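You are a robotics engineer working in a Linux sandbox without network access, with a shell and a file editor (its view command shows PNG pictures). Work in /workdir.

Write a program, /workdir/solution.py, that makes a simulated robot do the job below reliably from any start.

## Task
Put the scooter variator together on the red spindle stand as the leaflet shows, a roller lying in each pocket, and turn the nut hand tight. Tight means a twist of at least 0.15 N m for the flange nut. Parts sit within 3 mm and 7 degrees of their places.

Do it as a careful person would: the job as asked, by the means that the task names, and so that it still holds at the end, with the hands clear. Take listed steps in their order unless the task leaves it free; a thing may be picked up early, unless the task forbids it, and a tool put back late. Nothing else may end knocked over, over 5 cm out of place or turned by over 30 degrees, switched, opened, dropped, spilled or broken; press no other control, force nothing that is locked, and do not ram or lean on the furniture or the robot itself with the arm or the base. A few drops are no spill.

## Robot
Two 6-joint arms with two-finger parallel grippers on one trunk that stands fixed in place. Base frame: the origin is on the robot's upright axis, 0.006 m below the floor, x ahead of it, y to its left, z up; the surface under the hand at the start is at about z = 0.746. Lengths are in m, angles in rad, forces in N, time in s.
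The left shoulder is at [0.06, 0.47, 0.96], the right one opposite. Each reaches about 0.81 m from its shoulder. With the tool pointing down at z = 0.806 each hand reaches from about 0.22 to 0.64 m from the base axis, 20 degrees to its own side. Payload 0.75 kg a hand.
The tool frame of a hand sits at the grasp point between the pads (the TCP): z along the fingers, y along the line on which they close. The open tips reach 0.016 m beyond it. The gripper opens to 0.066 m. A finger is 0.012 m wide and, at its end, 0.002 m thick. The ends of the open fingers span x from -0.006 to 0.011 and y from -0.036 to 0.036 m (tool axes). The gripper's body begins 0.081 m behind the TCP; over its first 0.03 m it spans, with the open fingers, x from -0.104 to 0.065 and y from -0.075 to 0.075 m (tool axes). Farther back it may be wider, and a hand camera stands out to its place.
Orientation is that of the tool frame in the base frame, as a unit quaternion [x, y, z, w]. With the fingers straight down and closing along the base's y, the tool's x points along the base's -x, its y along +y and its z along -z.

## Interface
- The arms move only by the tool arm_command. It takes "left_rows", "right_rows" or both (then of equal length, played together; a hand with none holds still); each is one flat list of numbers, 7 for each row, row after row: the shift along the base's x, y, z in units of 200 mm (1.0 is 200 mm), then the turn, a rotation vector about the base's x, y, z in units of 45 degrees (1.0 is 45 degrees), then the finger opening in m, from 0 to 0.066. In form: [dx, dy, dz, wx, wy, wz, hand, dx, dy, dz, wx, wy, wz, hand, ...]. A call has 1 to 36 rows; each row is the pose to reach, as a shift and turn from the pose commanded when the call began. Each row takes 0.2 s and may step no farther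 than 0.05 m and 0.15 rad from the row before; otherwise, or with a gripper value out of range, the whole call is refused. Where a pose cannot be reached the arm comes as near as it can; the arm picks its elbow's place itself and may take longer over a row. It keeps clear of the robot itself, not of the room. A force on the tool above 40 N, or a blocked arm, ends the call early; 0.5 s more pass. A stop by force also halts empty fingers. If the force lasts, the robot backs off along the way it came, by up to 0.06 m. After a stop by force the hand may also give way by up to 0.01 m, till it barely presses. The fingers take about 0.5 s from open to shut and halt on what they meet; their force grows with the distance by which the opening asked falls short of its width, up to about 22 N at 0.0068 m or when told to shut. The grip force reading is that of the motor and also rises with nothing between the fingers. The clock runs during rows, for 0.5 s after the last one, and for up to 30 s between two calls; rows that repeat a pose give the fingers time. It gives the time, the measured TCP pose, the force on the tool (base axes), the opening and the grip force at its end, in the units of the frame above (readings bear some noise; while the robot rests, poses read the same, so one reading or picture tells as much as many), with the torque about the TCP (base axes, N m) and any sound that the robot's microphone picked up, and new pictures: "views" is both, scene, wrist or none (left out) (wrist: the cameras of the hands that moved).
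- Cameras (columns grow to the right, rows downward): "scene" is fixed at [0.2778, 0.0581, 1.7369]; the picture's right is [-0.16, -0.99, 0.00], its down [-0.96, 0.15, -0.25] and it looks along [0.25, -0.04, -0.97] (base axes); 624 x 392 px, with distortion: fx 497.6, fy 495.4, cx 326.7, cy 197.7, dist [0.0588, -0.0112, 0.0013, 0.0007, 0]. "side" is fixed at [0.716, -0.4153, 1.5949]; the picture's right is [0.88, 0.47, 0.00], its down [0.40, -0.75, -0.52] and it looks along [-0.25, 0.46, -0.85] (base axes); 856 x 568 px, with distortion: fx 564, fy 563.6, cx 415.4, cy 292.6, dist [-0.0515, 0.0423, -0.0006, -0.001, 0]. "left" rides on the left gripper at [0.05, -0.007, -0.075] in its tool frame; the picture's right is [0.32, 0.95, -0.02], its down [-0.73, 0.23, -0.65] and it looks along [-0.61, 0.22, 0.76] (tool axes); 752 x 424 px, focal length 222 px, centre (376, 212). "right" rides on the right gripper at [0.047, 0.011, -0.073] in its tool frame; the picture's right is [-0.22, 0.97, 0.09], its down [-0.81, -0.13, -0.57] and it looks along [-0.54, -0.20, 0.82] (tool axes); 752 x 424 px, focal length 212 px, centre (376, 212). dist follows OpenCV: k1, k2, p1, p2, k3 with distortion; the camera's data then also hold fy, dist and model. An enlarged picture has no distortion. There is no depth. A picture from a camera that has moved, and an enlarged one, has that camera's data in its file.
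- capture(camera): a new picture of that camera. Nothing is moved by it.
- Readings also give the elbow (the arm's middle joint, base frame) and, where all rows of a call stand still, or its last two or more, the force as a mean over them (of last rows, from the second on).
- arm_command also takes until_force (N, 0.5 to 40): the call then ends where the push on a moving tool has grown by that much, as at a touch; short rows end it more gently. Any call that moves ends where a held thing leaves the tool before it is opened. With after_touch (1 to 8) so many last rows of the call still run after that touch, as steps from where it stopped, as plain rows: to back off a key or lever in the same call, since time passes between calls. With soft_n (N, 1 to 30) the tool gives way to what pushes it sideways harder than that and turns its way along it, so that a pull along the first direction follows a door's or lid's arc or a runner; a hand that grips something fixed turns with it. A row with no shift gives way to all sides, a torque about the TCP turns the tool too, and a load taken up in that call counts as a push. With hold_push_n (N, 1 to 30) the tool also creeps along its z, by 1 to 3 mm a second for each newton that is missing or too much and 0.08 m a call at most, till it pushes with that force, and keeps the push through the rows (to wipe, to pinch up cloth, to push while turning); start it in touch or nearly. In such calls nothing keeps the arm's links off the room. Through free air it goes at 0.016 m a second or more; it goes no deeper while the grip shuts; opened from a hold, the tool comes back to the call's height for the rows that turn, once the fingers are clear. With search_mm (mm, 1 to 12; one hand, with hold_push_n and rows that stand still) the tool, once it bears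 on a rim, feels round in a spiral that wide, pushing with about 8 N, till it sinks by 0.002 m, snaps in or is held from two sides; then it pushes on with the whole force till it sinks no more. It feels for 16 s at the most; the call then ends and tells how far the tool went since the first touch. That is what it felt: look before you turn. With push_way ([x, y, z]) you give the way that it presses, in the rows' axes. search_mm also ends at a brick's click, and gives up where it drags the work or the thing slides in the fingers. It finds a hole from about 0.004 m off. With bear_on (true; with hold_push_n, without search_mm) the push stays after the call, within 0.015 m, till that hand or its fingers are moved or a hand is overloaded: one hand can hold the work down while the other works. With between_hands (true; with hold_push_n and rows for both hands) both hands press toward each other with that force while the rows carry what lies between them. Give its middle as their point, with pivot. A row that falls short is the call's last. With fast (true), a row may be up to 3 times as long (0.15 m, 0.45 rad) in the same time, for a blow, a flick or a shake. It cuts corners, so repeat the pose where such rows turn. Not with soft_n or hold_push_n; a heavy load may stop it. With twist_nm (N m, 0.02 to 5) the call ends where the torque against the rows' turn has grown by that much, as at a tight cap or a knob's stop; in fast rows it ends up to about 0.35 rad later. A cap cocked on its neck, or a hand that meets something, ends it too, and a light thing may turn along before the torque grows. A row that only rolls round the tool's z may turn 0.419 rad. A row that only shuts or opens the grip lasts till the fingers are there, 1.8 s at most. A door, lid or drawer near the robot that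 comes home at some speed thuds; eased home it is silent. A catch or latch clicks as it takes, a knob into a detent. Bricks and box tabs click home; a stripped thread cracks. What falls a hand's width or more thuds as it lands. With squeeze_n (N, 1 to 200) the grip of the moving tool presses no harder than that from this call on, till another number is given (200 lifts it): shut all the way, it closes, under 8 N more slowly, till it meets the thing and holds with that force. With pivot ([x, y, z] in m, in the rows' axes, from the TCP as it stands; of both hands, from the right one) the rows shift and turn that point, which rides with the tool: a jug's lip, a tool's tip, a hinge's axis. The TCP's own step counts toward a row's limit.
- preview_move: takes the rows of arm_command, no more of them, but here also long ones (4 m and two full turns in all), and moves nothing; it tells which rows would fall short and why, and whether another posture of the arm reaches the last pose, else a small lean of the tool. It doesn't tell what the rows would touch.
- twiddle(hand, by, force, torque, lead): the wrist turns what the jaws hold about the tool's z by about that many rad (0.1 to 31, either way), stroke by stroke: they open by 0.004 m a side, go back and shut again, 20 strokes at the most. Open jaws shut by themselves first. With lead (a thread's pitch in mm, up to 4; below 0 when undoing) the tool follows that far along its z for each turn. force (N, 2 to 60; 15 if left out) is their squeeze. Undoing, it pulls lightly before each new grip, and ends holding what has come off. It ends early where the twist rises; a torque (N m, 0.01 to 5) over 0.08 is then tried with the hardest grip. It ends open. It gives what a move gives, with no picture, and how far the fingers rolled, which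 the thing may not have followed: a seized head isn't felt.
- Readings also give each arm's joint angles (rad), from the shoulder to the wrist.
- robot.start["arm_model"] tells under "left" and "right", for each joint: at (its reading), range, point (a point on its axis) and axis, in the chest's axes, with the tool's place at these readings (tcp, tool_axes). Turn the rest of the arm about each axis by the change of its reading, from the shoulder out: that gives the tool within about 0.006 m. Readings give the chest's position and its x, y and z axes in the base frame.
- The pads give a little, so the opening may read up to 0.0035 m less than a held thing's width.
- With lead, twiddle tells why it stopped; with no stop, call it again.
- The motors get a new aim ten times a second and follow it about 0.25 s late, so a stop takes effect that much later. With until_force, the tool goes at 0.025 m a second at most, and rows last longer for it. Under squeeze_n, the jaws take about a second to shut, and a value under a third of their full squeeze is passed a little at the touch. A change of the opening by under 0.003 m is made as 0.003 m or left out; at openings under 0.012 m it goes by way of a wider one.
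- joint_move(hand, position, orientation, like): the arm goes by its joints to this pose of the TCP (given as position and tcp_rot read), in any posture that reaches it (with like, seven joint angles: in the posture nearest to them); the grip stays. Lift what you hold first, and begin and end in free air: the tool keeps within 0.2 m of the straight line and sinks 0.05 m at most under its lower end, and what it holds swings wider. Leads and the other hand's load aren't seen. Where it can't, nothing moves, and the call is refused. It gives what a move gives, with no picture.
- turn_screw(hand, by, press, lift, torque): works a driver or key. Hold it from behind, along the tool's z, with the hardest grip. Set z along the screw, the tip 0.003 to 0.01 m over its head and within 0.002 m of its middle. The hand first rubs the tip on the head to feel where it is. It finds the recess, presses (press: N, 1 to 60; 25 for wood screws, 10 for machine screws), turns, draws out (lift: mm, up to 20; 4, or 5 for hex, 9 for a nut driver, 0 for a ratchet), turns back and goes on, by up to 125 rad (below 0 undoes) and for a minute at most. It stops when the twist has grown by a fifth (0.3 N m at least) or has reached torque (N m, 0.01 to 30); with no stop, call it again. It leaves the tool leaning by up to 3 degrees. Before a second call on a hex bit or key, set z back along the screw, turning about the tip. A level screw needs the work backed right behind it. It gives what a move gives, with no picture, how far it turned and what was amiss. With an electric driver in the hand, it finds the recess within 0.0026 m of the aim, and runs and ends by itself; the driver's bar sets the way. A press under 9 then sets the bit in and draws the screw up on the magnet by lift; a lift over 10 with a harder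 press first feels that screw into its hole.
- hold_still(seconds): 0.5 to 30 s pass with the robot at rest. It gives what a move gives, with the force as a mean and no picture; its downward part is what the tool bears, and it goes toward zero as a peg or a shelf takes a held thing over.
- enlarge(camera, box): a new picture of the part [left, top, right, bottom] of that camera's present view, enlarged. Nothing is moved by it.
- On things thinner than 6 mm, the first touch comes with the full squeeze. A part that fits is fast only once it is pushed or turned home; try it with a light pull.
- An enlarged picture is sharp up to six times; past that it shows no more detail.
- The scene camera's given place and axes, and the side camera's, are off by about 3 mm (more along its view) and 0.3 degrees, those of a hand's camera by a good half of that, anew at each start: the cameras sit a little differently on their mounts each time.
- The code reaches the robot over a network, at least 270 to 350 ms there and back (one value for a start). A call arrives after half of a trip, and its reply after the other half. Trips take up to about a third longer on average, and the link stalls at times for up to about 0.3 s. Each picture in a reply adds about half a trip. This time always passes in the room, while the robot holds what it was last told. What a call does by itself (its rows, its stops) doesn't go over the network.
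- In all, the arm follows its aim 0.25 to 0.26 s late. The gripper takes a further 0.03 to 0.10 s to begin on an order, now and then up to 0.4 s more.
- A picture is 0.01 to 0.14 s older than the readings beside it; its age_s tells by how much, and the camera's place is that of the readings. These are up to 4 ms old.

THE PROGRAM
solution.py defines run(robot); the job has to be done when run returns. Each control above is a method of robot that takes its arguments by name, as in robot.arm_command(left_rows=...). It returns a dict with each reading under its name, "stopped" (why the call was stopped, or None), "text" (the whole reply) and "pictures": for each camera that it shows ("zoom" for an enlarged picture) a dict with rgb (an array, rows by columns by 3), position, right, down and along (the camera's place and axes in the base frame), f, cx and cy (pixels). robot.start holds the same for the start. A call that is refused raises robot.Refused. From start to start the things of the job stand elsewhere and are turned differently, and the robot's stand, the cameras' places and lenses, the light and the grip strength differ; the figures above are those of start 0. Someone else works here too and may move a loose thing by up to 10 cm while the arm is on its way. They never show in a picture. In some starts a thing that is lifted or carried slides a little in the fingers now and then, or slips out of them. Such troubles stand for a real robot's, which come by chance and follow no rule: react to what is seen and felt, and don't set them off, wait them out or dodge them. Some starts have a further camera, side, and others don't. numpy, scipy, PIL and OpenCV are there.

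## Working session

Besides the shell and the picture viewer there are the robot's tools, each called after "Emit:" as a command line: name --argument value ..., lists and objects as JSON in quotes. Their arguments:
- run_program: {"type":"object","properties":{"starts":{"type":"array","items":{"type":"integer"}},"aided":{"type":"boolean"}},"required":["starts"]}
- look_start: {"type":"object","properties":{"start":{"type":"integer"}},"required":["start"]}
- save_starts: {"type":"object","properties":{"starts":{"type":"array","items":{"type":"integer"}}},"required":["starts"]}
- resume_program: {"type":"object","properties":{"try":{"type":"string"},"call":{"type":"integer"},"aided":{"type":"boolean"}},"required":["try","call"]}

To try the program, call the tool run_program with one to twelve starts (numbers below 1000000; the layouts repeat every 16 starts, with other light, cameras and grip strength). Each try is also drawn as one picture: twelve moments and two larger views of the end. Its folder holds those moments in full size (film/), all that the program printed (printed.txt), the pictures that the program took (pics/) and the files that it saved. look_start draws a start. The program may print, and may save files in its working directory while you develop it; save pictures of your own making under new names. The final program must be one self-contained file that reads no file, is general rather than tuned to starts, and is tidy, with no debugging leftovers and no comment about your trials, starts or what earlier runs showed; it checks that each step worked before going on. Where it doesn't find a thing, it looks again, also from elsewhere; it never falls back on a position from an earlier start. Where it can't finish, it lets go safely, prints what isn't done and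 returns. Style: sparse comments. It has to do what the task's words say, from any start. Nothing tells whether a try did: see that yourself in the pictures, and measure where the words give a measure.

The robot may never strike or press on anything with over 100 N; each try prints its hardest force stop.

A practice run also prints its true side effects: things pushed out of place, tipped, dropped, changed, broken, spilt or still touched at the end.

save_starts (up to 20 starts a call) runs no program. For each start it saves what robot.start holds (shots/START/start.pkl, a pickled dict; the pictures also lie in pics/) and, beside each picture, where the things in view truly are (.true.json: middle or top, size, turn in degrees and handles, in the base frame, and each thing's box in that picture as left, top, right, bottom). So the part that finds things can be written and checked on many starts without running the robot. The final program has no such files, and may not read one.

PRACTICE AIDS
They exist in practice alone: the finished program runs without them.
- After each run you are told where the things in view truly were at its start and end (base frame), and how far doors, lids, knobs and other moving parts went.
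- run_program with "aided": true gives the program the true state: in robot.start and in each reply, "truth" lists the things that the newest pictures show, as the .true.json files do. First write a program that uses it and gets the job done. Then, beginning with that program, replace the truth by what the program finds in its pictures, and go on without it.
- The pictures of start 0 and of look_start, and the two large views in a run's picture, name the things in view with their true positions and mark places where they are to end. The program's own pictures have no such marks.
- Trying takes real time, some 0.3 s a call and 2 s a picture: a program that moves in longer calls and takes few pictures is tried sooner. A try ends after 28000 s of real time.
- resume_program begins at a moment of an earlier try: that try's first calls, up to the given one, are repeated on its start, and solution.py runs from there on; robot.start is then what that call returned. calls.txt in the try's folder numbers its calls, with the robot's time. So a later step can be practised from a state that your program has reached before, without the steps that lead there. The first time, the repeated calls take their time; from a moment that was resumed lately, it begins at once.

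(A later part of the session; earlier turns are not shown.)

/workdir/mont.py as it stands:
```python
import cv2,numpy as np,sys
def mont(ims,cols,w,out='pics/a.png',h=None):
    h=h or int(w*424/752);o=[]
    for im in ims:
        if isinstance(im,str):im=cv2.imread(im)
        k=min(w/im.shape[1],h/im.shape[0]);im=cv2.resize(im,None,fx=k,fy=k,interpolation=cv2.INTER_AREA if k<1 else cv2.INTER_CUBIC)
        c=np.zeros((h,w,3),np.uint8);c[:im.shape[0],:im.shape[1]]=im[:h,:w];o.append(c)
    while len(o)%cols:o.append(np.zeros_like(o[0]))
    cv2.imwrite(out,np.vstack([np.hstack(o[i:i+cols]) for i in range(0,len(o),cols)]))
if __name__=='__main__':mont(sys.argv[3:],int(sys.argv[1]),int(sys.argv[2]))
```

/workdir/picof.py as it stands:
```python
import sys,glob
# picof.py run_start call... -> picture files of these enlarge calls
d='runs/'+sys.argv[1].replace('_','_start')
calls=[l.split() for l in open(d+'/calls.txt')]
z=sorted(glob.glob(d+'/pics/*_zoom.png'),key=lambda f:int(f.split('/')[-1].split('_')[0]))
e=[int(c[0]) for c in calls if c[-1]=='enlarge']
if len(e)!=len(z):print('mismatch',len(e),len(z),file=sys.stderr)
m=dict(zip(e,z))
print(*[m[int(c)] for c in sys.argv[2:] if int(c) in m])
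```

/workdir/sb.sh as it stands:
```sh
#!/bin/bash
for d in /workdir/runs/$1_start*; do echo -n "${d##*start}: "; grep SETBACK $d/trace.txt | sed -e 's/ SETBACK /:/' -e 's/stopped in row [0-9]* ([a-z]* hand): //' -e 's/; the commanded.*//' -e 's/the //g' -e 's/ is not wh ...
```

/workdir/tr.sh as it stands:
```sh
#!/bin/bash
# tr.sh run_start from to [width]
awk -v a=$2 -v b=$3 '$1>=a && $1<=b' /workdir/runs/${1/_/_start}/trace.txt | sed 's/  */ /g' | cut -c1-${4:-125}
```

Emit:
run_program --starts '[2,112,113,116,117,118,120,121,123,124]'

```text
start 2: the program ran to its end; ended at 1849 s after 898 calls; force stops 0; side effects: none; picture: runs/021_start2/film.png
truly, at the start (base frame, m): spindle stand middle [0.487, 0.023, 0.785], turned -85.0 degrees; drive boss middle [0.519, 0.186, 0.767], turned -87.0 degrees; sliding sheave middle [0.448, 0.314, 0.773], turned -58.0 degrees; blue roller middle [0.456, -0.087, 0.757], turned -92.0 degrees; blue roller middle [0.43, -0.188, 0.757], turned 72.0 degrees; blue roller middle [0.513, -0.14, 0.757], turned 92.0 degrees; blue roller middle [0.514, -0.171, 0.757], turned 83.0 degrees; blue roller middle [0.55, -0.105, 0.757], turned 76.0 degrees; blue roller middle [0.553, -0.193, 0.757], turned 80.0 degrees; ramp plate middle [0.645, 0.316, 0.757], turned 122.0 degrees; slide piece middle [0.532, -0.281, 0.756], turned 35.0 degrees; slide piece middle [0.507, -0.288, 0.756], turned 35.0 degrees; slide piece middle [0.538, -0.242, 0.756], turned 48.0 degrees; spacer middle [0.606, 0.127, 0.749], turned -35.0 degrees; flange nut middle [0.637, 0.234, 0.755], turned 53.0 degrees; roller board middle [0.498, -0.194, 0.745], turned -100.0 degrees
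truly, at the end (base frame, m): spindle stand middle [0.314, 0.004, 0.785], turned -81.0 degrees; drive boss middle [0.314, 0.004, 0.781], turned -119.0 degrees; sliding sheave middle [0.314, 0.004, 0.787], turned -99.0 degrees; blue roller middle [0.318, 0.028, 0.785], turned -99.0 degrees; blue roller middle [0.31, -0.021, 0.785], turned 81.0 degrees; blue roller middle [0.337, 0.013, 0.785], turned 21.0 degrees; blue roller middle [0.295, 0.019, 0.785], turned 141.0 degrees; blue roller middle [0.291, -0.006, 0.785], turned 21.0 degrees; blue roller middle [0.333, -0.012, 0.785], turned 141.0 degrees; ramp plate middle [0.314, 0.004, 0.802], turned 20.0 degrees; slide piece middle [0.328, -0.033, 0.797], turned -72.0 degrees; slide piece middle [0.275, 0.01, 0.797], turned 171.0 degrees; slide piece middle [0.339, 0.033, 0.797], turned 50.0 degrees; spacer middle [0.314, 0.004, 0.815], turned -84.0 degrees; flange nut middle [0.314, 0.004, 0.825], turned 71.0 degrees; yellow cloth middle [0.417, -0.501, 0.762], its own corners [[0.506, -0.563, 0.747], [0.487, -0.484, 0.741], [0.47, -0.404, 0.74], [0.336, -0.574, 0.74]], 24% lying open
The variator is together and its nut is tight.
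calls 898 sim 1849 real 3339 cpu 301 4 setbacks

start 112: the program ran to its end; ended at 1530 s after 781 calls; force stops 0; side effects: none; picture: runs/021_start112/film.png
truly, at the start (base frame, m): spindle stand middle [0.554, -0.003, 0.791], turned 8.0 degrees; drive boss middle [0.444, 0.138, 0.773], turned -46.0 degrees; sliding sheave middle [0.422, 0.268, 0.776], turned 57.0 degrees; blue roller middle [0.458, -0.163, 0.764], turned 92.0 degrees; blue roller middle [0.472, -0.254, 0.764], turned -107.0 degrees; blue roller middle [0.516, -0.163, 0.764], turned -102.0 degrees; blue roller middle [0.524, -0.216, 0.764], turned 99.0 degrees; blue roller middle [0.585, -0.164, 0.764], turned 91.0 degrees; blue roller middle [0.578, -0.218, 0.764], turned 70.0 degrees; ramp plate middle [0.658, 0.276, 0.76], turned 92.0 degrees; slide piece middle [0.576, -0.279, 0.763], turned 116.0 degrees; slide piece middle [0.435, -0.24, 0.763], turned -12.0 degrees; slide piece middle [0.504, -0.299, 0.763], turned 100.0 degrees; spacer middle [0.65, 0.152, 0.76], turned 145.0 degrees; flange nut middle [0.508, 0.1, 0.761], turned 154.0 degrees; sheave board middle [0.547, 0.188, 0.751], turned -90.0 degrees
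truly, at the end (base frame, m): spindle stand middle [0.316, 0.0, 0.791], turned 14.0 degrees; drive boss middle [0.316, 0.0, 0.787], turned -70.0 degrees; sliding sheave middle [0.316, 0.0, 0.793], turned 29.0 degrees; blue roller middle [0.317, 0.025, 0.791], turned 89.0 degrees; blue roller middle [0.338, 0.012, 0.791], turned -151.0 degrees; blue roller middle [0.315, -0.024, 0.791], turned -91.0 degrees; blue roller middle [0.295, -0.011, 0.791], turned 29.0 degrees; blue roller middle [0.337, -0.013, 0.791], turned -31.0 degrees; blue roller middle [0.295, 0.013, 0.791], turned 149.0 degrees; ramp plate middle [0.316, 0.001, 0.808], turned 28.0 degrees; slide piece middle [0.334, -0.033, 0.803], turned -62.0 degrees; slide piece middle [0.336, 0.033, 0.803], turned 58.0 degrees; slide piece middle [0.278, 0.002, 0.803], turned 179.0 degrees; spacer middle [0.316, 0.0, 0.82], turned 110.0 degrees; flange nut middle [0.316, 0.0, 0.83], turned 140.0 degrees; yellow cloth middle [0.435, -0.547, 0.769], its own corners [[0.524, -0.609, 0.753], [0.505, -0.53, 0.748], [0.488, -0.45, 0.746], [0.354, -0.62, 0.747]], 24% lying open
The variator is together and its nut is tight.
calls 781 sim 1530 real 2831 cpu 293 0 setbacks

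start 113: the program ran to its end; ended at 1350 s after 675 calls; force stops 0; side effects: none; picture: runs/021_start113/film.png
truly, at the start (base frame, m): spindle stand middle [0.502, 0.022, 0.781], turned -9.0 degrees; drive boss middle [0.585, 0.181, 0.762], turned -77.0 degrees; sliding sheave middle [0.41, 0.323, 0.763], turned 12.0 degrees; blue roller middle [0.421, -0.147, 0.754], turned -96.0 degrees; blue roller middle [0.412, -0.201, 0.754], turned -91.0 degrees; blue roller middle [0.495, -0.189, 0.754], turned -114.0 degrees; blue roller middle [0.468, -0.214, 0.754], turned -110.0 degrees; blue roller middle [0.536, -0.183, 0.754], turned -101.0 degrees; blue roller middle [0.5, -0.233, 0.754], turned 91.0 degrees; ramp plate middle [0.577, 0.303, 0.752], turned 129.0 degrees; slide piece middle [0.446, -0.318, 0.753], turned -35.0 degrees; slide piece middle [0.514, -0.331, 0.753], turned 10.0 degrees; slide piece middle [0.522, -0.15, 0.753], turned 126.0 degrees; spacer middle [0.429, 0.226, 0.749], turned -5.0 degrees; flange nut middle [0.494, 0.211, 0.75], turned -77.0 degrees; roller board middle [0.471, -0.247, 0.741], turned -101.0 degrees
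truly, at the end (base frame, m): spindle stand middle [0.31, -0.004, 0.781], turned -8.0 degrees; drive boss middle [0.31, -0.004, 0.776], turned -134.0 degrees; sliding sheave middle [0.31, -0.004, 0.782], turned -51.0 degrees; blue roller middle [0.319, 0.019, 0.78], turned -111.0 degrees; blue roller middle [0.301, -0.027, 0.78], turned -111.0 degrees; blue roller middle [0.334, 0.0, 0.78], turned -171.0 degrees; blue roller middle [0.286, -0.008, 0.78], turned -171.0 degrees; blue roller middle [0.295, 0.015, 0.78], turned -51.0 degrees; blue roller middle [0.326, -0.023, 0.78], turned 127.0 degrees; ramp plate middle [0.31, -0.004, 0.797], turned 68.0 degrees; slide piece middle [0.305, 0.034, 0.792], turned 98.0 degrees; slide piece middle [0.345, -0.018, 0.792], turned -21.0 degrees; slide piece middle [0.28, -0.028, 0.792], turned -141.0 degrees; spacer middle [0.31, -0.004, 0.809], turned -40.0 degrees; flange nut middle [0.31, -0.004, 0.819], turned -38.0 degrees; yellow cloth middle [0.377, -0.519, 0.758], its own corners [[0.464, -0.585, 0.743], [0.448, -0.506, 0.737], [0.435, -0.425, 0.736], [0.293, -0.588, 0.736]], 24% lying open
The variator is together and its nut is tight.
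calls 675 sim 1350 real 2469 cpu 220 0 setbacks

start 116: the program ran to its end; ended at 1673 s after 846 calls; force stops 0; side effects: none; picture: runs/021_start116/film.png
truly, at the start (base frame, m): spindle stand middle [0.462, -0.038, 0.79], turned -104.0 degrees; drive boss middle [0.519, 0.041, 0.756], turned 158.0 degrees; sliding sheave middle [0.43, 0.259, 0.769], turned 16.0 degrees; blue roller middle [0.458, -0.179, 0.764], turned -101.0 degrees; blue roller middle [0.438, -0.254, 0.764], turned -79.0 degrees; blue roller middle [0.478, -0.205, 0.764], turned -90.0 degrees; blue roller middle [0.474, -0.262, 0.764], turned -87.0 degrees; blue roller middle [0.542, -0.185, 0.764], turned -90.0 degrees; blue roller middle [0.53, -0.273, 0.764], turned -106.0 degrees; ramp plate middle [0.698, 0.215, 0.762], turned 90.0 degrees; slide piece middle [0.566, -0.268, 0.763], turned 102.0 degrees; slide piece middle [0.411, -0.209, 0.763], turned 118.0 degrees; slide piece middle [0.406, -0.259, 0.763], turned 7.0 degrees; spacer middle [0.488, 0.155, 0.76], turned -28.0 degrees; flange nut middle [0.465, 0.097, 0.761], turned 143.0 degrees; sheave board middle [0.564, 0.164, 0.751], turned -111.0 degrees
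truly, at the end (base frame, m): spindle stand middle [0.319, -0.006, 0.79], turned -111.0 degrees; drive boss middle [0.319, -0.006, 0.786], turned 30.0 degrees; sliding sheave middle [0.32, -0.006, 0.792], turned -32.0 degrees; blue roller middle [0.321, 0.018, 0.789], turned -92.0 degrees; blue roller middle [0.319, -0.03, 0.789], turned -92.0 degrees; blue roller middle [0.341, 0.005, 0.789], turned -152.0 degrees; blue roller middle [0.299, 0.006, 0.789], turned -32.0 degrees; blue roller middle [0.298, -0.017, 0.789], turned -152.0 degrees; blue roller middle [0.34, -0.018, 0.789], turned -32.0 degrees; ramp plate middle [0.319, -0.006, 0.807], turned 87.0 degrees; slide piece middle [0.356, -0.007, 0.801], turned -2.0 degrees; slide piece middle [0.299, -0.037, 0.801], turned -122.0 degrees; slide piece middle [0.302, 0.027, 0.801], turned 118.0 degrees; spacer middle [0.319, -0.006, 0.818], turned -55.0 degrees; flange nut middle [0.319, -0.006, 0.828], turned -158.0 degrees; yellow cloth middle [0.391, -0.566, 0.769], its own corners [[0.477, -0.632, 0.753], [0.462, -0.553, 0.747], [0.45, -0.472, 0.746], [0.307, -0.634, 0.747]], 24% lying open
The variator is together and its nut is tight.
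calls 846 sim 1673 real 3036 cpu 339 3 setbacks

start 117: the program ran to its end; ended at 1476 s after 804 calls; force stops 0; side effects: none; picture: runs/021_start117/film.png
truly, at the start (base frame, m): spindle stand middle [0.543, 0.04, 0.79], turned 179.0 degrees; drive boss middle [0.599, 0.202, 0.771], turned -170.0 degrees; sliding sheave middle [0.467, 0.365, 0.77], turned 178.0 degrees; blue roller middle [0.449, -0.11, 0.762], turned -136.0 degrees; blue roller middle [0.434, -0.182, 0.763], turned -114.0 degrees; blue roller middle [0.482, -0.154, 0.762], turned 55.0 degrees; blue roller middle [0.467, -0.199, 0.762], turned 73.0 degrees; blue roller middle [0.537, -0.167, 0.762], turned 71.0 degrees; blue roller middle [0.532, -0.253, 0.762], turned 74.0 degrees; ramp plate middle [0.683, 0.316, 0.762], turned -146.0 degrees; slide piece middle [0.448, -0.242, 0.762], turned 88.0 degrees; slide piece middle [0.573, -0.197, 0.762], turned -127.0 degrees; slide piece middle [0.553, -0.284, 0.762], turned 50.0 degrees; spacer middle [0.618, 0.156, 0.759], turned 138.0 degrees; flange nut middle [0.548, 0.217, 0.76], turned 144.0 degrees; roller board middle [0.478, -0.213, 0.75], turned -114.0 degrees
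truly, at the end (base frame, m): spindle stand middle [0.321, -0.005, 0.79], turned -179.0 degrees; drive boss middle [0.321, -0.005, 0.786], turned 162.0 degrees; sliding sheave middle [0.321, -0.005, 0.791], turned 156.0 degrees; blue roller middle [0.34, 0.01, 0.789], turned -144.0 degrees; blue roller middle [0.301, -0.019, 0.789], turned -144.0 degrees; blue roller middle [0.318, 0.02, 0.789], turned 96.0 degrees; blue roller middle [0.323, -0.029, 0.789], turned 96.0 degrees; blue roller middle [0.299, 0.006, 0.789], turned -24.0 degrees; blue roller middle [0.343, -0.015, 0.789], turned -24.0 degrees; ramp plate middle [0.321, -0.005, 0.807], turned 155.0 degrees; slide piece middle [0.337, 0.03, 0.801], turned 66.0 degrees; slide piece middle [0.284, -0.008, 0.801], turned -174.0 degrees; slide piece middle [0.343, -0.036, 0.801], turned -54.0 degrees; spacer middle [0.321, -0.005, 0.819], turned 96.0 degrees; flange nut middle [0.321, -0.005, 0.828], turned 109.0 degrees; yellow cloth middle [0.411, -0.495, 0.767], its own corners [[0.497, -0.561, 0.752], [0.482, -0.482, 0.746], [0.469, -0.401, 0.745], [0.326, -0.563, 0.745]], 24% lying open
The variator is together and its nut is tight.
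calls 804 sim 1476 real 2807 cpu 256 1 setbacks

start 118: the program ran to its end; ended at 1884 s after 924 calls; force stops 0; side effects: none; picture: runs/021_start118/film.png
truly, at the start (base frame, m): spindle stand middle [0.53, -0.048, 0.791], turned 96.0 degrees; drive boss middle [0.645, 0.033, 0.772], turned -63.0 degrees; sliding sheave middle [0.505, 0.244, 0.777], turned 108.0 degrees; blue roller middle [0.46, -0.238, 0.764], turned 101.0 degrees; blue roller middle [0.461, -0.297, 0.764], turned 99.0 degrees; blue roller middle [0.5, -0.242, 0.764], turned 91.0 degrees; blue roller middle [0.501, -0.29, 0.764], turned 97.0 degrees; blue roller middle [0.585, -0.247, 0.764], turned 93.0 degrees; blue roller middle [0.555, -0.312, 0.764], turned 106.0 degrees; ramp plate middle [0.718, 0.216, 0.762], turned 175.0 degrees; slide piece middle [0.431, -0.302, 0.763], turned 123.0 degrees; slide piece middle [0.641, -0.269, 0.753], turned 23.0 degrees; slide piece middle [0.513, -0.404, 0.763], turned -32.0 degrees; spacer middle [0.609, 0.241, 0.76], turned -151.0 degrees; flange nut middle [0.631, 0.101, 0.761], turned 112.0 degrees; roller board middle [0.522, -0.322, 0.752], turned -89.0 degrees
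truly, at the end (base frame, m): spindle stand middle [0.324, -0.003, 0.791], turned 108.0 degrees; drive boss middle [0.325, -0.003, 0.786], turned -145.0 degrees; sliding sheave middle [0.325, -0.004, 0.792], turned 89.0 degrees; blue roller middle [0.345, 0.008, 0.79], turned 29.0 degrees; blue roller middle [0.304, -0.015, 0.79], turned 29.0 degrees; blue roller middle [0.325, -0.027, 0.79], turned 89.0 degrees; blue roller middle [0.304, 0.009, 0.79], turned 149.0 degrees; blue roller middle [0.345, -0.016, 0.79], turned 149.0 degrees; ramp plate middle [0.324, -0.004, 0.807], turned 88.0 degrees; slide piece middle [0.305, -0.035, 0.802], turned -121.0 degrees; slide piece middle [0.307, 0.029, 0.802], turned 119.0 degrees; slide piece middle [0.362, -0.004, 0.802], turned -1.0 degrees; spacer middle [0.325, -0.004, 0.819], turned 139.0 degrees; flange nut middle [0.324, -0.003, 0.828], turned 113.0 degrees; roller board middle [0.522, -0.321, 0.752], turned -89.0 degrees; yellow cloth middle [0.458, -0.593, 0.769], its own corners [[0.546, -0.657, 0.754], [0.529, -0.578, 0.748], [0.515, -0.498, 0.747], [0.375, -0.662, 0.747]], 24% lying open
The variator is together and its nut is tight.
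calls 924 sim 1884 real 3315 cpu 322 5 setbacks

start 120: the program ran to its end; ended at 2373 s after 664 calls; force stops 0; side effects: none; picture: runs/021_start120/film.png
truly, at the start (base frame, m): spindle stand middle [0.501, 0.046, 0.782], turned 2.0 degrees; drive boss middle [0.482, 0.164, 0.762], turned -121.0 degrees; sliding sheave middle [0.443, 0.29, 0.768], turned 100.0 degrees; blue roller middle [0.432, -0.11, 0.754], turned -106.0 degrees; blue roller middle [0.43, -0.157, 0.754], turned 105.0 degrees; blue roller middle [0.481, -0.114, 0.754], turned 73.0 degrees; blue roller middle [0.442, -0.188, 0.754], turned 73.0 degrees; blue roller middle [0.512, -0.126, 0.755], turned 86.0 degrees; blue roller middle [0.52, -0.169, 0.754], turned 88.0 degrees; ramp plate middle [0.611, 0.345, 0.752], turned -97.0 degrees; slide piece middle [0.472, -0.263, 0.753], turned -143.0 degrees; slide piece middle [0.421, -0.24, 0.753], turned -164.0 degrees; slide piece middle [0.525, -0.23, 0.753], turned 19.0 degrees; spacer middle [0.549, 0.244, 0.749], turned -123.0 degrees; flange nut middle [0.547, 0.204, 0.75], turned -80.0 degrees; sheave board middle [0.531, 0.245, 0.74], turned -78.0 degrees
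truly, at the end (base frame, m): spindle stand middle [0.316, -0.011, 0.782], turned 4.0 degrees; drive boss middle [0.316, -0.01, 0.778], turned -146.0 degrees; sliding sheave middle [0.316, -0.01, 0.784], turned 87.0 degrees; blue roller middle [0.337, -0.024, 0.782], turned -33.0 degrees; blue roller middle [0.338, 0.002, 0.782], turned 27.0 degrees; blue roller middle [0.317, 0.015, 0.782], turned 87.0 degrees; blue roller middle [0.293, -0.021, 0.782], turned 27.0 degrees; blue roller middle [0.315, -0.035, 0.782], turned 87.0 degrees; blue roller middle [0.295, 0.003, 0.782], turned 149.0 degrees; ramp plate middle [0.317, -0.011, 0.8], turned -153.0 degrees; slide piece middle [0.295, -0.043, 0.794], turned -124.0 degrees; slide piece middle [0.421, -0.24, 0.753], turned -164.0 degrees; slide piece middle [0.298, 0.024, 0.794], turned 118.0 degrees; spacer middle [0.549, 0.244, 0.749], turned -123.0 degrees; flange nut middle [0.547, 0.204, 0.75], turned -80.0 degrees; yellow cloth middle [0.419, -0.497, 0.758], its own corners [[0.511, -0.555, 0.743], [0.488, -0.477, 0.737], [0.468, -0.398, 0.736], [0.341, -0.573, 0.736]], 24% lying open
Stopped, because a piece is nowhere to be found. Not done: piece, spacer, nut.
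calls 664 sim 2373 real 4206 cpu 1473 0 setbacks

start 121: the program ran to its end; ended at 1568 s after 814 calls; force stops 0; side effects: none; picture: runs/021_start121/film.png
truly, at the start (base frame, m): spindle stand middle [0.539, 0.053, 0.797], turned 157.0 degrees; drive boss middle [0.655, 0.166, 0.776], turned 28.0 degrees; sliding sheave middle [0.515, 0.378, 0.782], turned -107.0 degrees; blue roller middle [0.463, -0.063, 0.768], turned -104.0 degrees; blue roller middle [0.449, -0.119, 0.768], turned -104.0 degrees; blue roller middle [0.506, -0.088, 0.768], turned 78.0 degrees; blue roller middle [0.496, -0.131, 0.768], turned -104.0 degrees; blue roller middle [0.557, -0.086, 0.768], turned -104.0 degrees; blue roller middle [0.543, -0.143, 0.768], turned -104.0 degrees; ramp plate middle [0.674, 0.326, 0.766], turned -143.0 degrees; slide piece middle [0.563, -0.241, 0.767], turned -19.0 degrees; slide piece middle [0.479, -0.198, 0.767], turned -76.0 degrees; slide piece middle [0.522, -0.266, 0.757], turned -36.0 degrees; spacer middle [0.478, 0.247, 0.763], turned -22.0 degrees; flange nut middle [0.529, 0.193, 0.764], turned 161.0 degrees; roller board middle [0.493, -0.141, 0.755], turned -104.0 degrees
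truly, at the end (base frame, m): spindle stand middle [0.307, -0.009, 0.797], turned 163.0 degrees; drive boss middle [0.307, -0.009, 0.792], turned -9.0 degrees; sliding sheave middle [0.308, -0.009, 0.798], turned -150.0 degrees; blue roller middle [0.308, 0.016, 0.796], turned -90.0 degrees; blue roller middle [0.329, 0.003, 0.796], turned -150.0 degrees; blue roller middle [0.307, -0.034, 0.796], turned 90.0 degrees; blue roller middle [0.285, -0.021, 0.796], turned -150.0 degrees; blue roller middle [0.286, 0.004, 0.796], turned -30.0 degrees; blue roller middle [0.329, -0.022, 0.796], turned -30.0 degrees; ramp plate middle [0.308, -0.01, 0.814], turned -152.0 degrees; slide piece middle [0.347, -0.01, 0.809], turned -1.0 degrees; slide piece middle [0.288, 0.026, 0.809], turned 120.0 degrees; slide piece middle [0.287, -0.043, 0.809], turned -121.0 degrees; spacer middle [0.307, -0.009, 0.826], turned -57.0 degrees; flange nut middle [0.307, -0.009, 0.837], turned -62.0 degrees; yellow cloth middle [0.433, -0.453, 0.773], its own corners [[0.52, -0.519, 0.757], [0.504, -0.439, 0.751], [0.491, -0.358, 0.75], [0.35, -0.522, 0.751]], 24% lying open
The variator is together and its nut is tight.
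calls 814 sim 1568 real 2682 cpu 262 8 setbacks

start 123: the program ran to its end; ended at 1557 s after 758 calls; force stops 1, the hardest at 40 N; side effects: none; picture: runs/021_start123/film.png
truly, at the start (base frame, m): spindle stand middle [0.444, -0.03, 0.79], turned -156.0 degrees; drive boss middle [0.451, 0.126, 0.772], turned 37.0 degrees; sliding sheave middle [0.407, 0.26, 0.777], turned 68.0 degrees; blue roller middle [0.425, -0.188, 0.764], turned -71.0 degrees; blue roller middle [0.441, -0.289, 0.764], turned -97.0 degrees; blue roller middle [0.468, -0.198, 0.764], turned -94.0 degrees; blue roller middle [0.472, -0.252, 0.764], turned -98.0 degrees; blue roller middle [0.53, -0.212, 0.764], turned -89.0 degrees; blue roller middle [0.542, -0.256, 0.764], turned -87.0 degrees; ramp plate middle [0.617, 0.321, 0.76], turned -67.0 degrees; slide piece middle [0.496, -0.33, 0.763], turned 64.0 degrees; slide piece middle [0.488, -0.306, 0.763], turned 120.0 degrees; slide piece middle [0.566, -0.296, 0.763], turned -102.0 degrees; spacer middle [0.523, 0.29, 0.76], turned 66.0 degrees; flange nut middle [0.627, 0.184, 0.761], turned 10.0 degrees; roller board middle [0.493, -0.269, 0.751], turned -87.0 degrees
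truly, at the end (base frame, m): spindle stand middle [0.336, -0.006, 0.79], turned -159.0 degrees; drive boss middle [0.336, -0.006, 0.786], turned 20.0 degrees; sliding sheave middle [0.335, -0.006, 0.792], turned 31.0 degrees; blue roller middle [0.356, 0.007, 0.789], turned -149.0 degrees; blue roller middle [0.357, -0.017, 0.789], turned 151.0 degrees; blue roller middle [0.315, -0.019, 0.789], turned -149.0 degrees; blue roller middle [0.335, 0.018, 0.789], turned -89.0 degrees; blue roller middle [0.336, -0.03, 0.789], turned -89.0 degrees; blue roller middle [0.314, 0.006, 0.789], turned -30.0 degrees; ramp plate middle [0.336, -0.006, 0.806], turned -90.0 degrees; slide piece middle [0.355, -0.038, 0.801], turned -59.0 degrees; slide piece middle [0.354, 0.027, 0.801], turned 61.0 degrees; slide piece middle [0.299, -0.006, 0.801], turned -180.0 degrees; spacer middle [0.335, -0.006, 0.818], turned 28.0 degrees; flange nut middle [0.336, -0.006, 0.828], turned -109.0 degrees; roller board middle [0.493, -0.269, 0.751], turned -87.0 degrees
The variator is together and its nut is tight.
calls 758 sim 1557 real 2924 cpu 330 1 setbacks

start 124: the program ran to its end; ended at 1429 s after 718 calls; force stops 0; side effects: none; picture: runs/021_start124/film.png
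truly, at the start (base frame, m): spindle stand middle [0.504, 0.0, 0.777], turned -83.0 degrees; drive boss middle [0.427, 0.17, 0.758], turned -68.0 degrees; sliding sheave middle [0.498, 0.282, 0.763], turned -36.0 degrees; blue roller middle [0.448, -0.161, 0.75], turned 74.0 degrees; blue roller middle [0.459, -0.237, 0.75], turned 69.0 degrees; blue roller middle [0.499, -0.209, 0.75], turned 71.0 degrees; blue roller middle [0.508, -0.251, 0.75], turned 87.0 degrees; blue roller middle [0.562, -0.212, 0.75], turned 84.0 degrees; blue roller middle [0.547, -0.259, 0.75], turned -97.0 degrees; ramp plate middle [0.667, 0.283, 0.748], turned -87.0 degrees; slide piece middle [0.461, -0.326, 0.749], turned -42.0 degrees; slide piece middle [0.422, -0.331, 0.749], turned -111.0 degrees; slide piece middle [0.587, -0.242, 0.749], turned -179.0 degrees; spacer middle [0.454, 0.218, 0.745], turned -68.0 degrees; flange nut middle [0.55, 0.134, 0.746], turned 90.0 degrees; sheave board middle [0.545, 0.219, 0.736], turned -94.0 degrees
truly, at the end (base frame, m): spindle stand middle [0.317, -0.004, 0.777], turned -79.0 degrees; drive boss middle [0.317, -0.004, 0.773], turned -79.0 degrees; sliding sheave middle [0.317, -0.004, 0.779], turned -88.0 degrees; blue roller middle [0.316, 0.02, 0.777], turned 92.0 degrees; blue roller middle [0.318, -0.029, 0.777], turned 92.0 degrees; blue roller middle [0.337, 0.009, 0.777], turned 32.0 degrees; blue roller middle [0.297, -0.017, 0.777], turned 32.0 degrees; blue roller middle [0.295, 0.007, 0.777], turned 152.0 degrees; blue roller middle [0.339, -0.015, 0.777], turned 152.0 degrees; ramp plate middle [0.317, -0.004, 0.794], turned -89.0 degrees; slide piece middle [0.336, 0.03, 0.789], turned 62.0 degrees; slide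 piece middle [0.279, -0.005, 0.789], turned -178.0 degrees; slide piece middle [0.337, -0.037, 0.789], turned -58.0 degrees; spacer middle [0.317, -0.004, 0.806], turned -96.0 degrees; flange nut middle [0.317, -0.004, 0.816], turned 99.0 degrees; yellow cloth middle [0.419, -0.539, 0.755], its own corners [[0.507, -0.602, 0.739], [0.489, -0.523, 0.733], [0.474, -0.443, 0.732], [0.337, -0.61, 0.733]], 24% lying open
The variator is together and its nut is tight.
calls 718 sim 1429 real 2767 cpu 298 0 setbacks
```

```bash
cd /workdir && ./sb.sh 021
```

```text
112: 
113: 
116: 126:boss gone,149:SLIP,454:SLIP,
117: 347:roller gone,
118: 210:SLIP,406:roller stuck,424:roller gone,697:SLIP,826:SLIP,
120: 
121: 144:boss gone,245:roller gone,314:roller gone,353:roller gone,400:roller gone,438:roller gone,562:piece gone,634:missed piece,
123: 625:force on tool passed its limit at 40,
124: 
2: 176:SLIP,284:SLIP,681:nut gone,772:fingers have lost their hold,
```

```bash
cd /workdir; c=$(grep pocket runs/021_start118/trace.txt | tail -1 | cut -d' ' -f1); grep pocket runs/021_start118/trace.txt | tail -6 | tr '\n' ';'; echo; ./tr.sh 021_123 600 632 110 | grep -vE 'cheapest|locate group'; python3 mont.py 3 530 $(python3 picof.py 021_118 $c) $(ls runs/021_start118/o0406*) $(ls runs/021_start118/o0424*|tail -1) $(ls runs/021_start123/o06[012]* | tail -4 | head -3)
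```

```text
535 pocket 30 1;535 pocket 90 1;535 pocket 150 1;535 pocket 210 1;535 pocket 270 1;535 pocket 330 1;
603 locate spacer 0.72 0.64 216 [327.1 -9.9 812.6] d [-0.1 0.4 -8.7] [ 0. -0.4 -0.1]
604 locate spacer 0.83 0.60 218 [327.2 -10.1 811.4] d [ 0. 0.1 -0.4] [0.3 0.2 0.1]
604 RESULT spacer 0.8312 0.595 [ 0. 0.1 -0.4] 0.322 -0.02742
604 ===== nut 1.511
607 recognise nut 0.80 0.68 277 [623.8 173.5 754.6] 0.2137
607 locate nut 0.81 0.70 277 [623.9 173.5 754.5] d [-1.1 -0.1 3.4] [-0.2 -0.1 -0. ]
607 grasp nut 15 [ 0.5 1.1 0.7 -0.1 1.1 0.1] False 0
610 locate nut 0.83 0.73 283 [623.8 173.9 754.8] d [-0. 0.4 0.3] [ 0. -0.1 0.1]
610 grasp nut 15 [ 0.5 1.1 0.7 -0.1 1.1 0.1] False 0
614 shut 16.8 17.92 32.3 [-0.1 0.3 0.5] [0.2, 0.9, 0.2]
616 locate nut 0.85 0.75 165 [622.4 175. 776.9] d [0.5 0.3 0.2] [-0.2 -0.2 -0.1]
616 hold change [-0.4 0.5 -0.1] [ 0.1 -0.2 0.1]
616 set down 14.5 [ 0.8 0.4 2.3 -0.1 0.2 -0.1] [0. 0. 1.] [317. 230. 742.5] 0
620 press 10.03 [-1.7 2.8 7.9 7.5 7.8 2.6] [-2.7, 3.1, 3.0] 0.0168
621 press 0 [-0.8 1.9 1.3 4. 0.5 6.7] [-4.4, 5.6, 12.8] 0.0168
622 press 0 [-0.7 1.8 1.3 3.3 -1.7 6. ] [-4.0, 6.0, 14.0] 0.0168
623 press -3 [ 0.7 0.8 0.8 -3.1 -4.4 -1.4] [-6.7, 7.1, 20.4] 0.0168
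624 press -6 [ 1.2 0.4 0. -6.5 -7. 3.3] [-7.3, 8.0, 25.0] 0.0168
625 > arm_command stops so far: 1, the hardest at 40 N | stopped in row 1 (left hand): the force on the tool p
625 SETBACK stopped in row 1 (left hand): the force on the tool passed its limit at 40 N (the readings are fro
626 > arm_command stops so far: 1, the hardest at 40 N
627 > arm_command stops so far: 1, the hardest at 40 N
628 > arm_command stops so far: 1, the hardest at 40 N
629 > joint_move stops so far: 1, the hardest at 40 N
630 > arm_command stops so far: 1, the hardest at 40 N
631 locate nut 0.48 0.34 262 [325.8 -8.7 824. ] d [-1.2 1.4 -1.2] [-3.7 -0. 14.1]
632 > arm_command stops so far: 1, the hardest at 40 N
```

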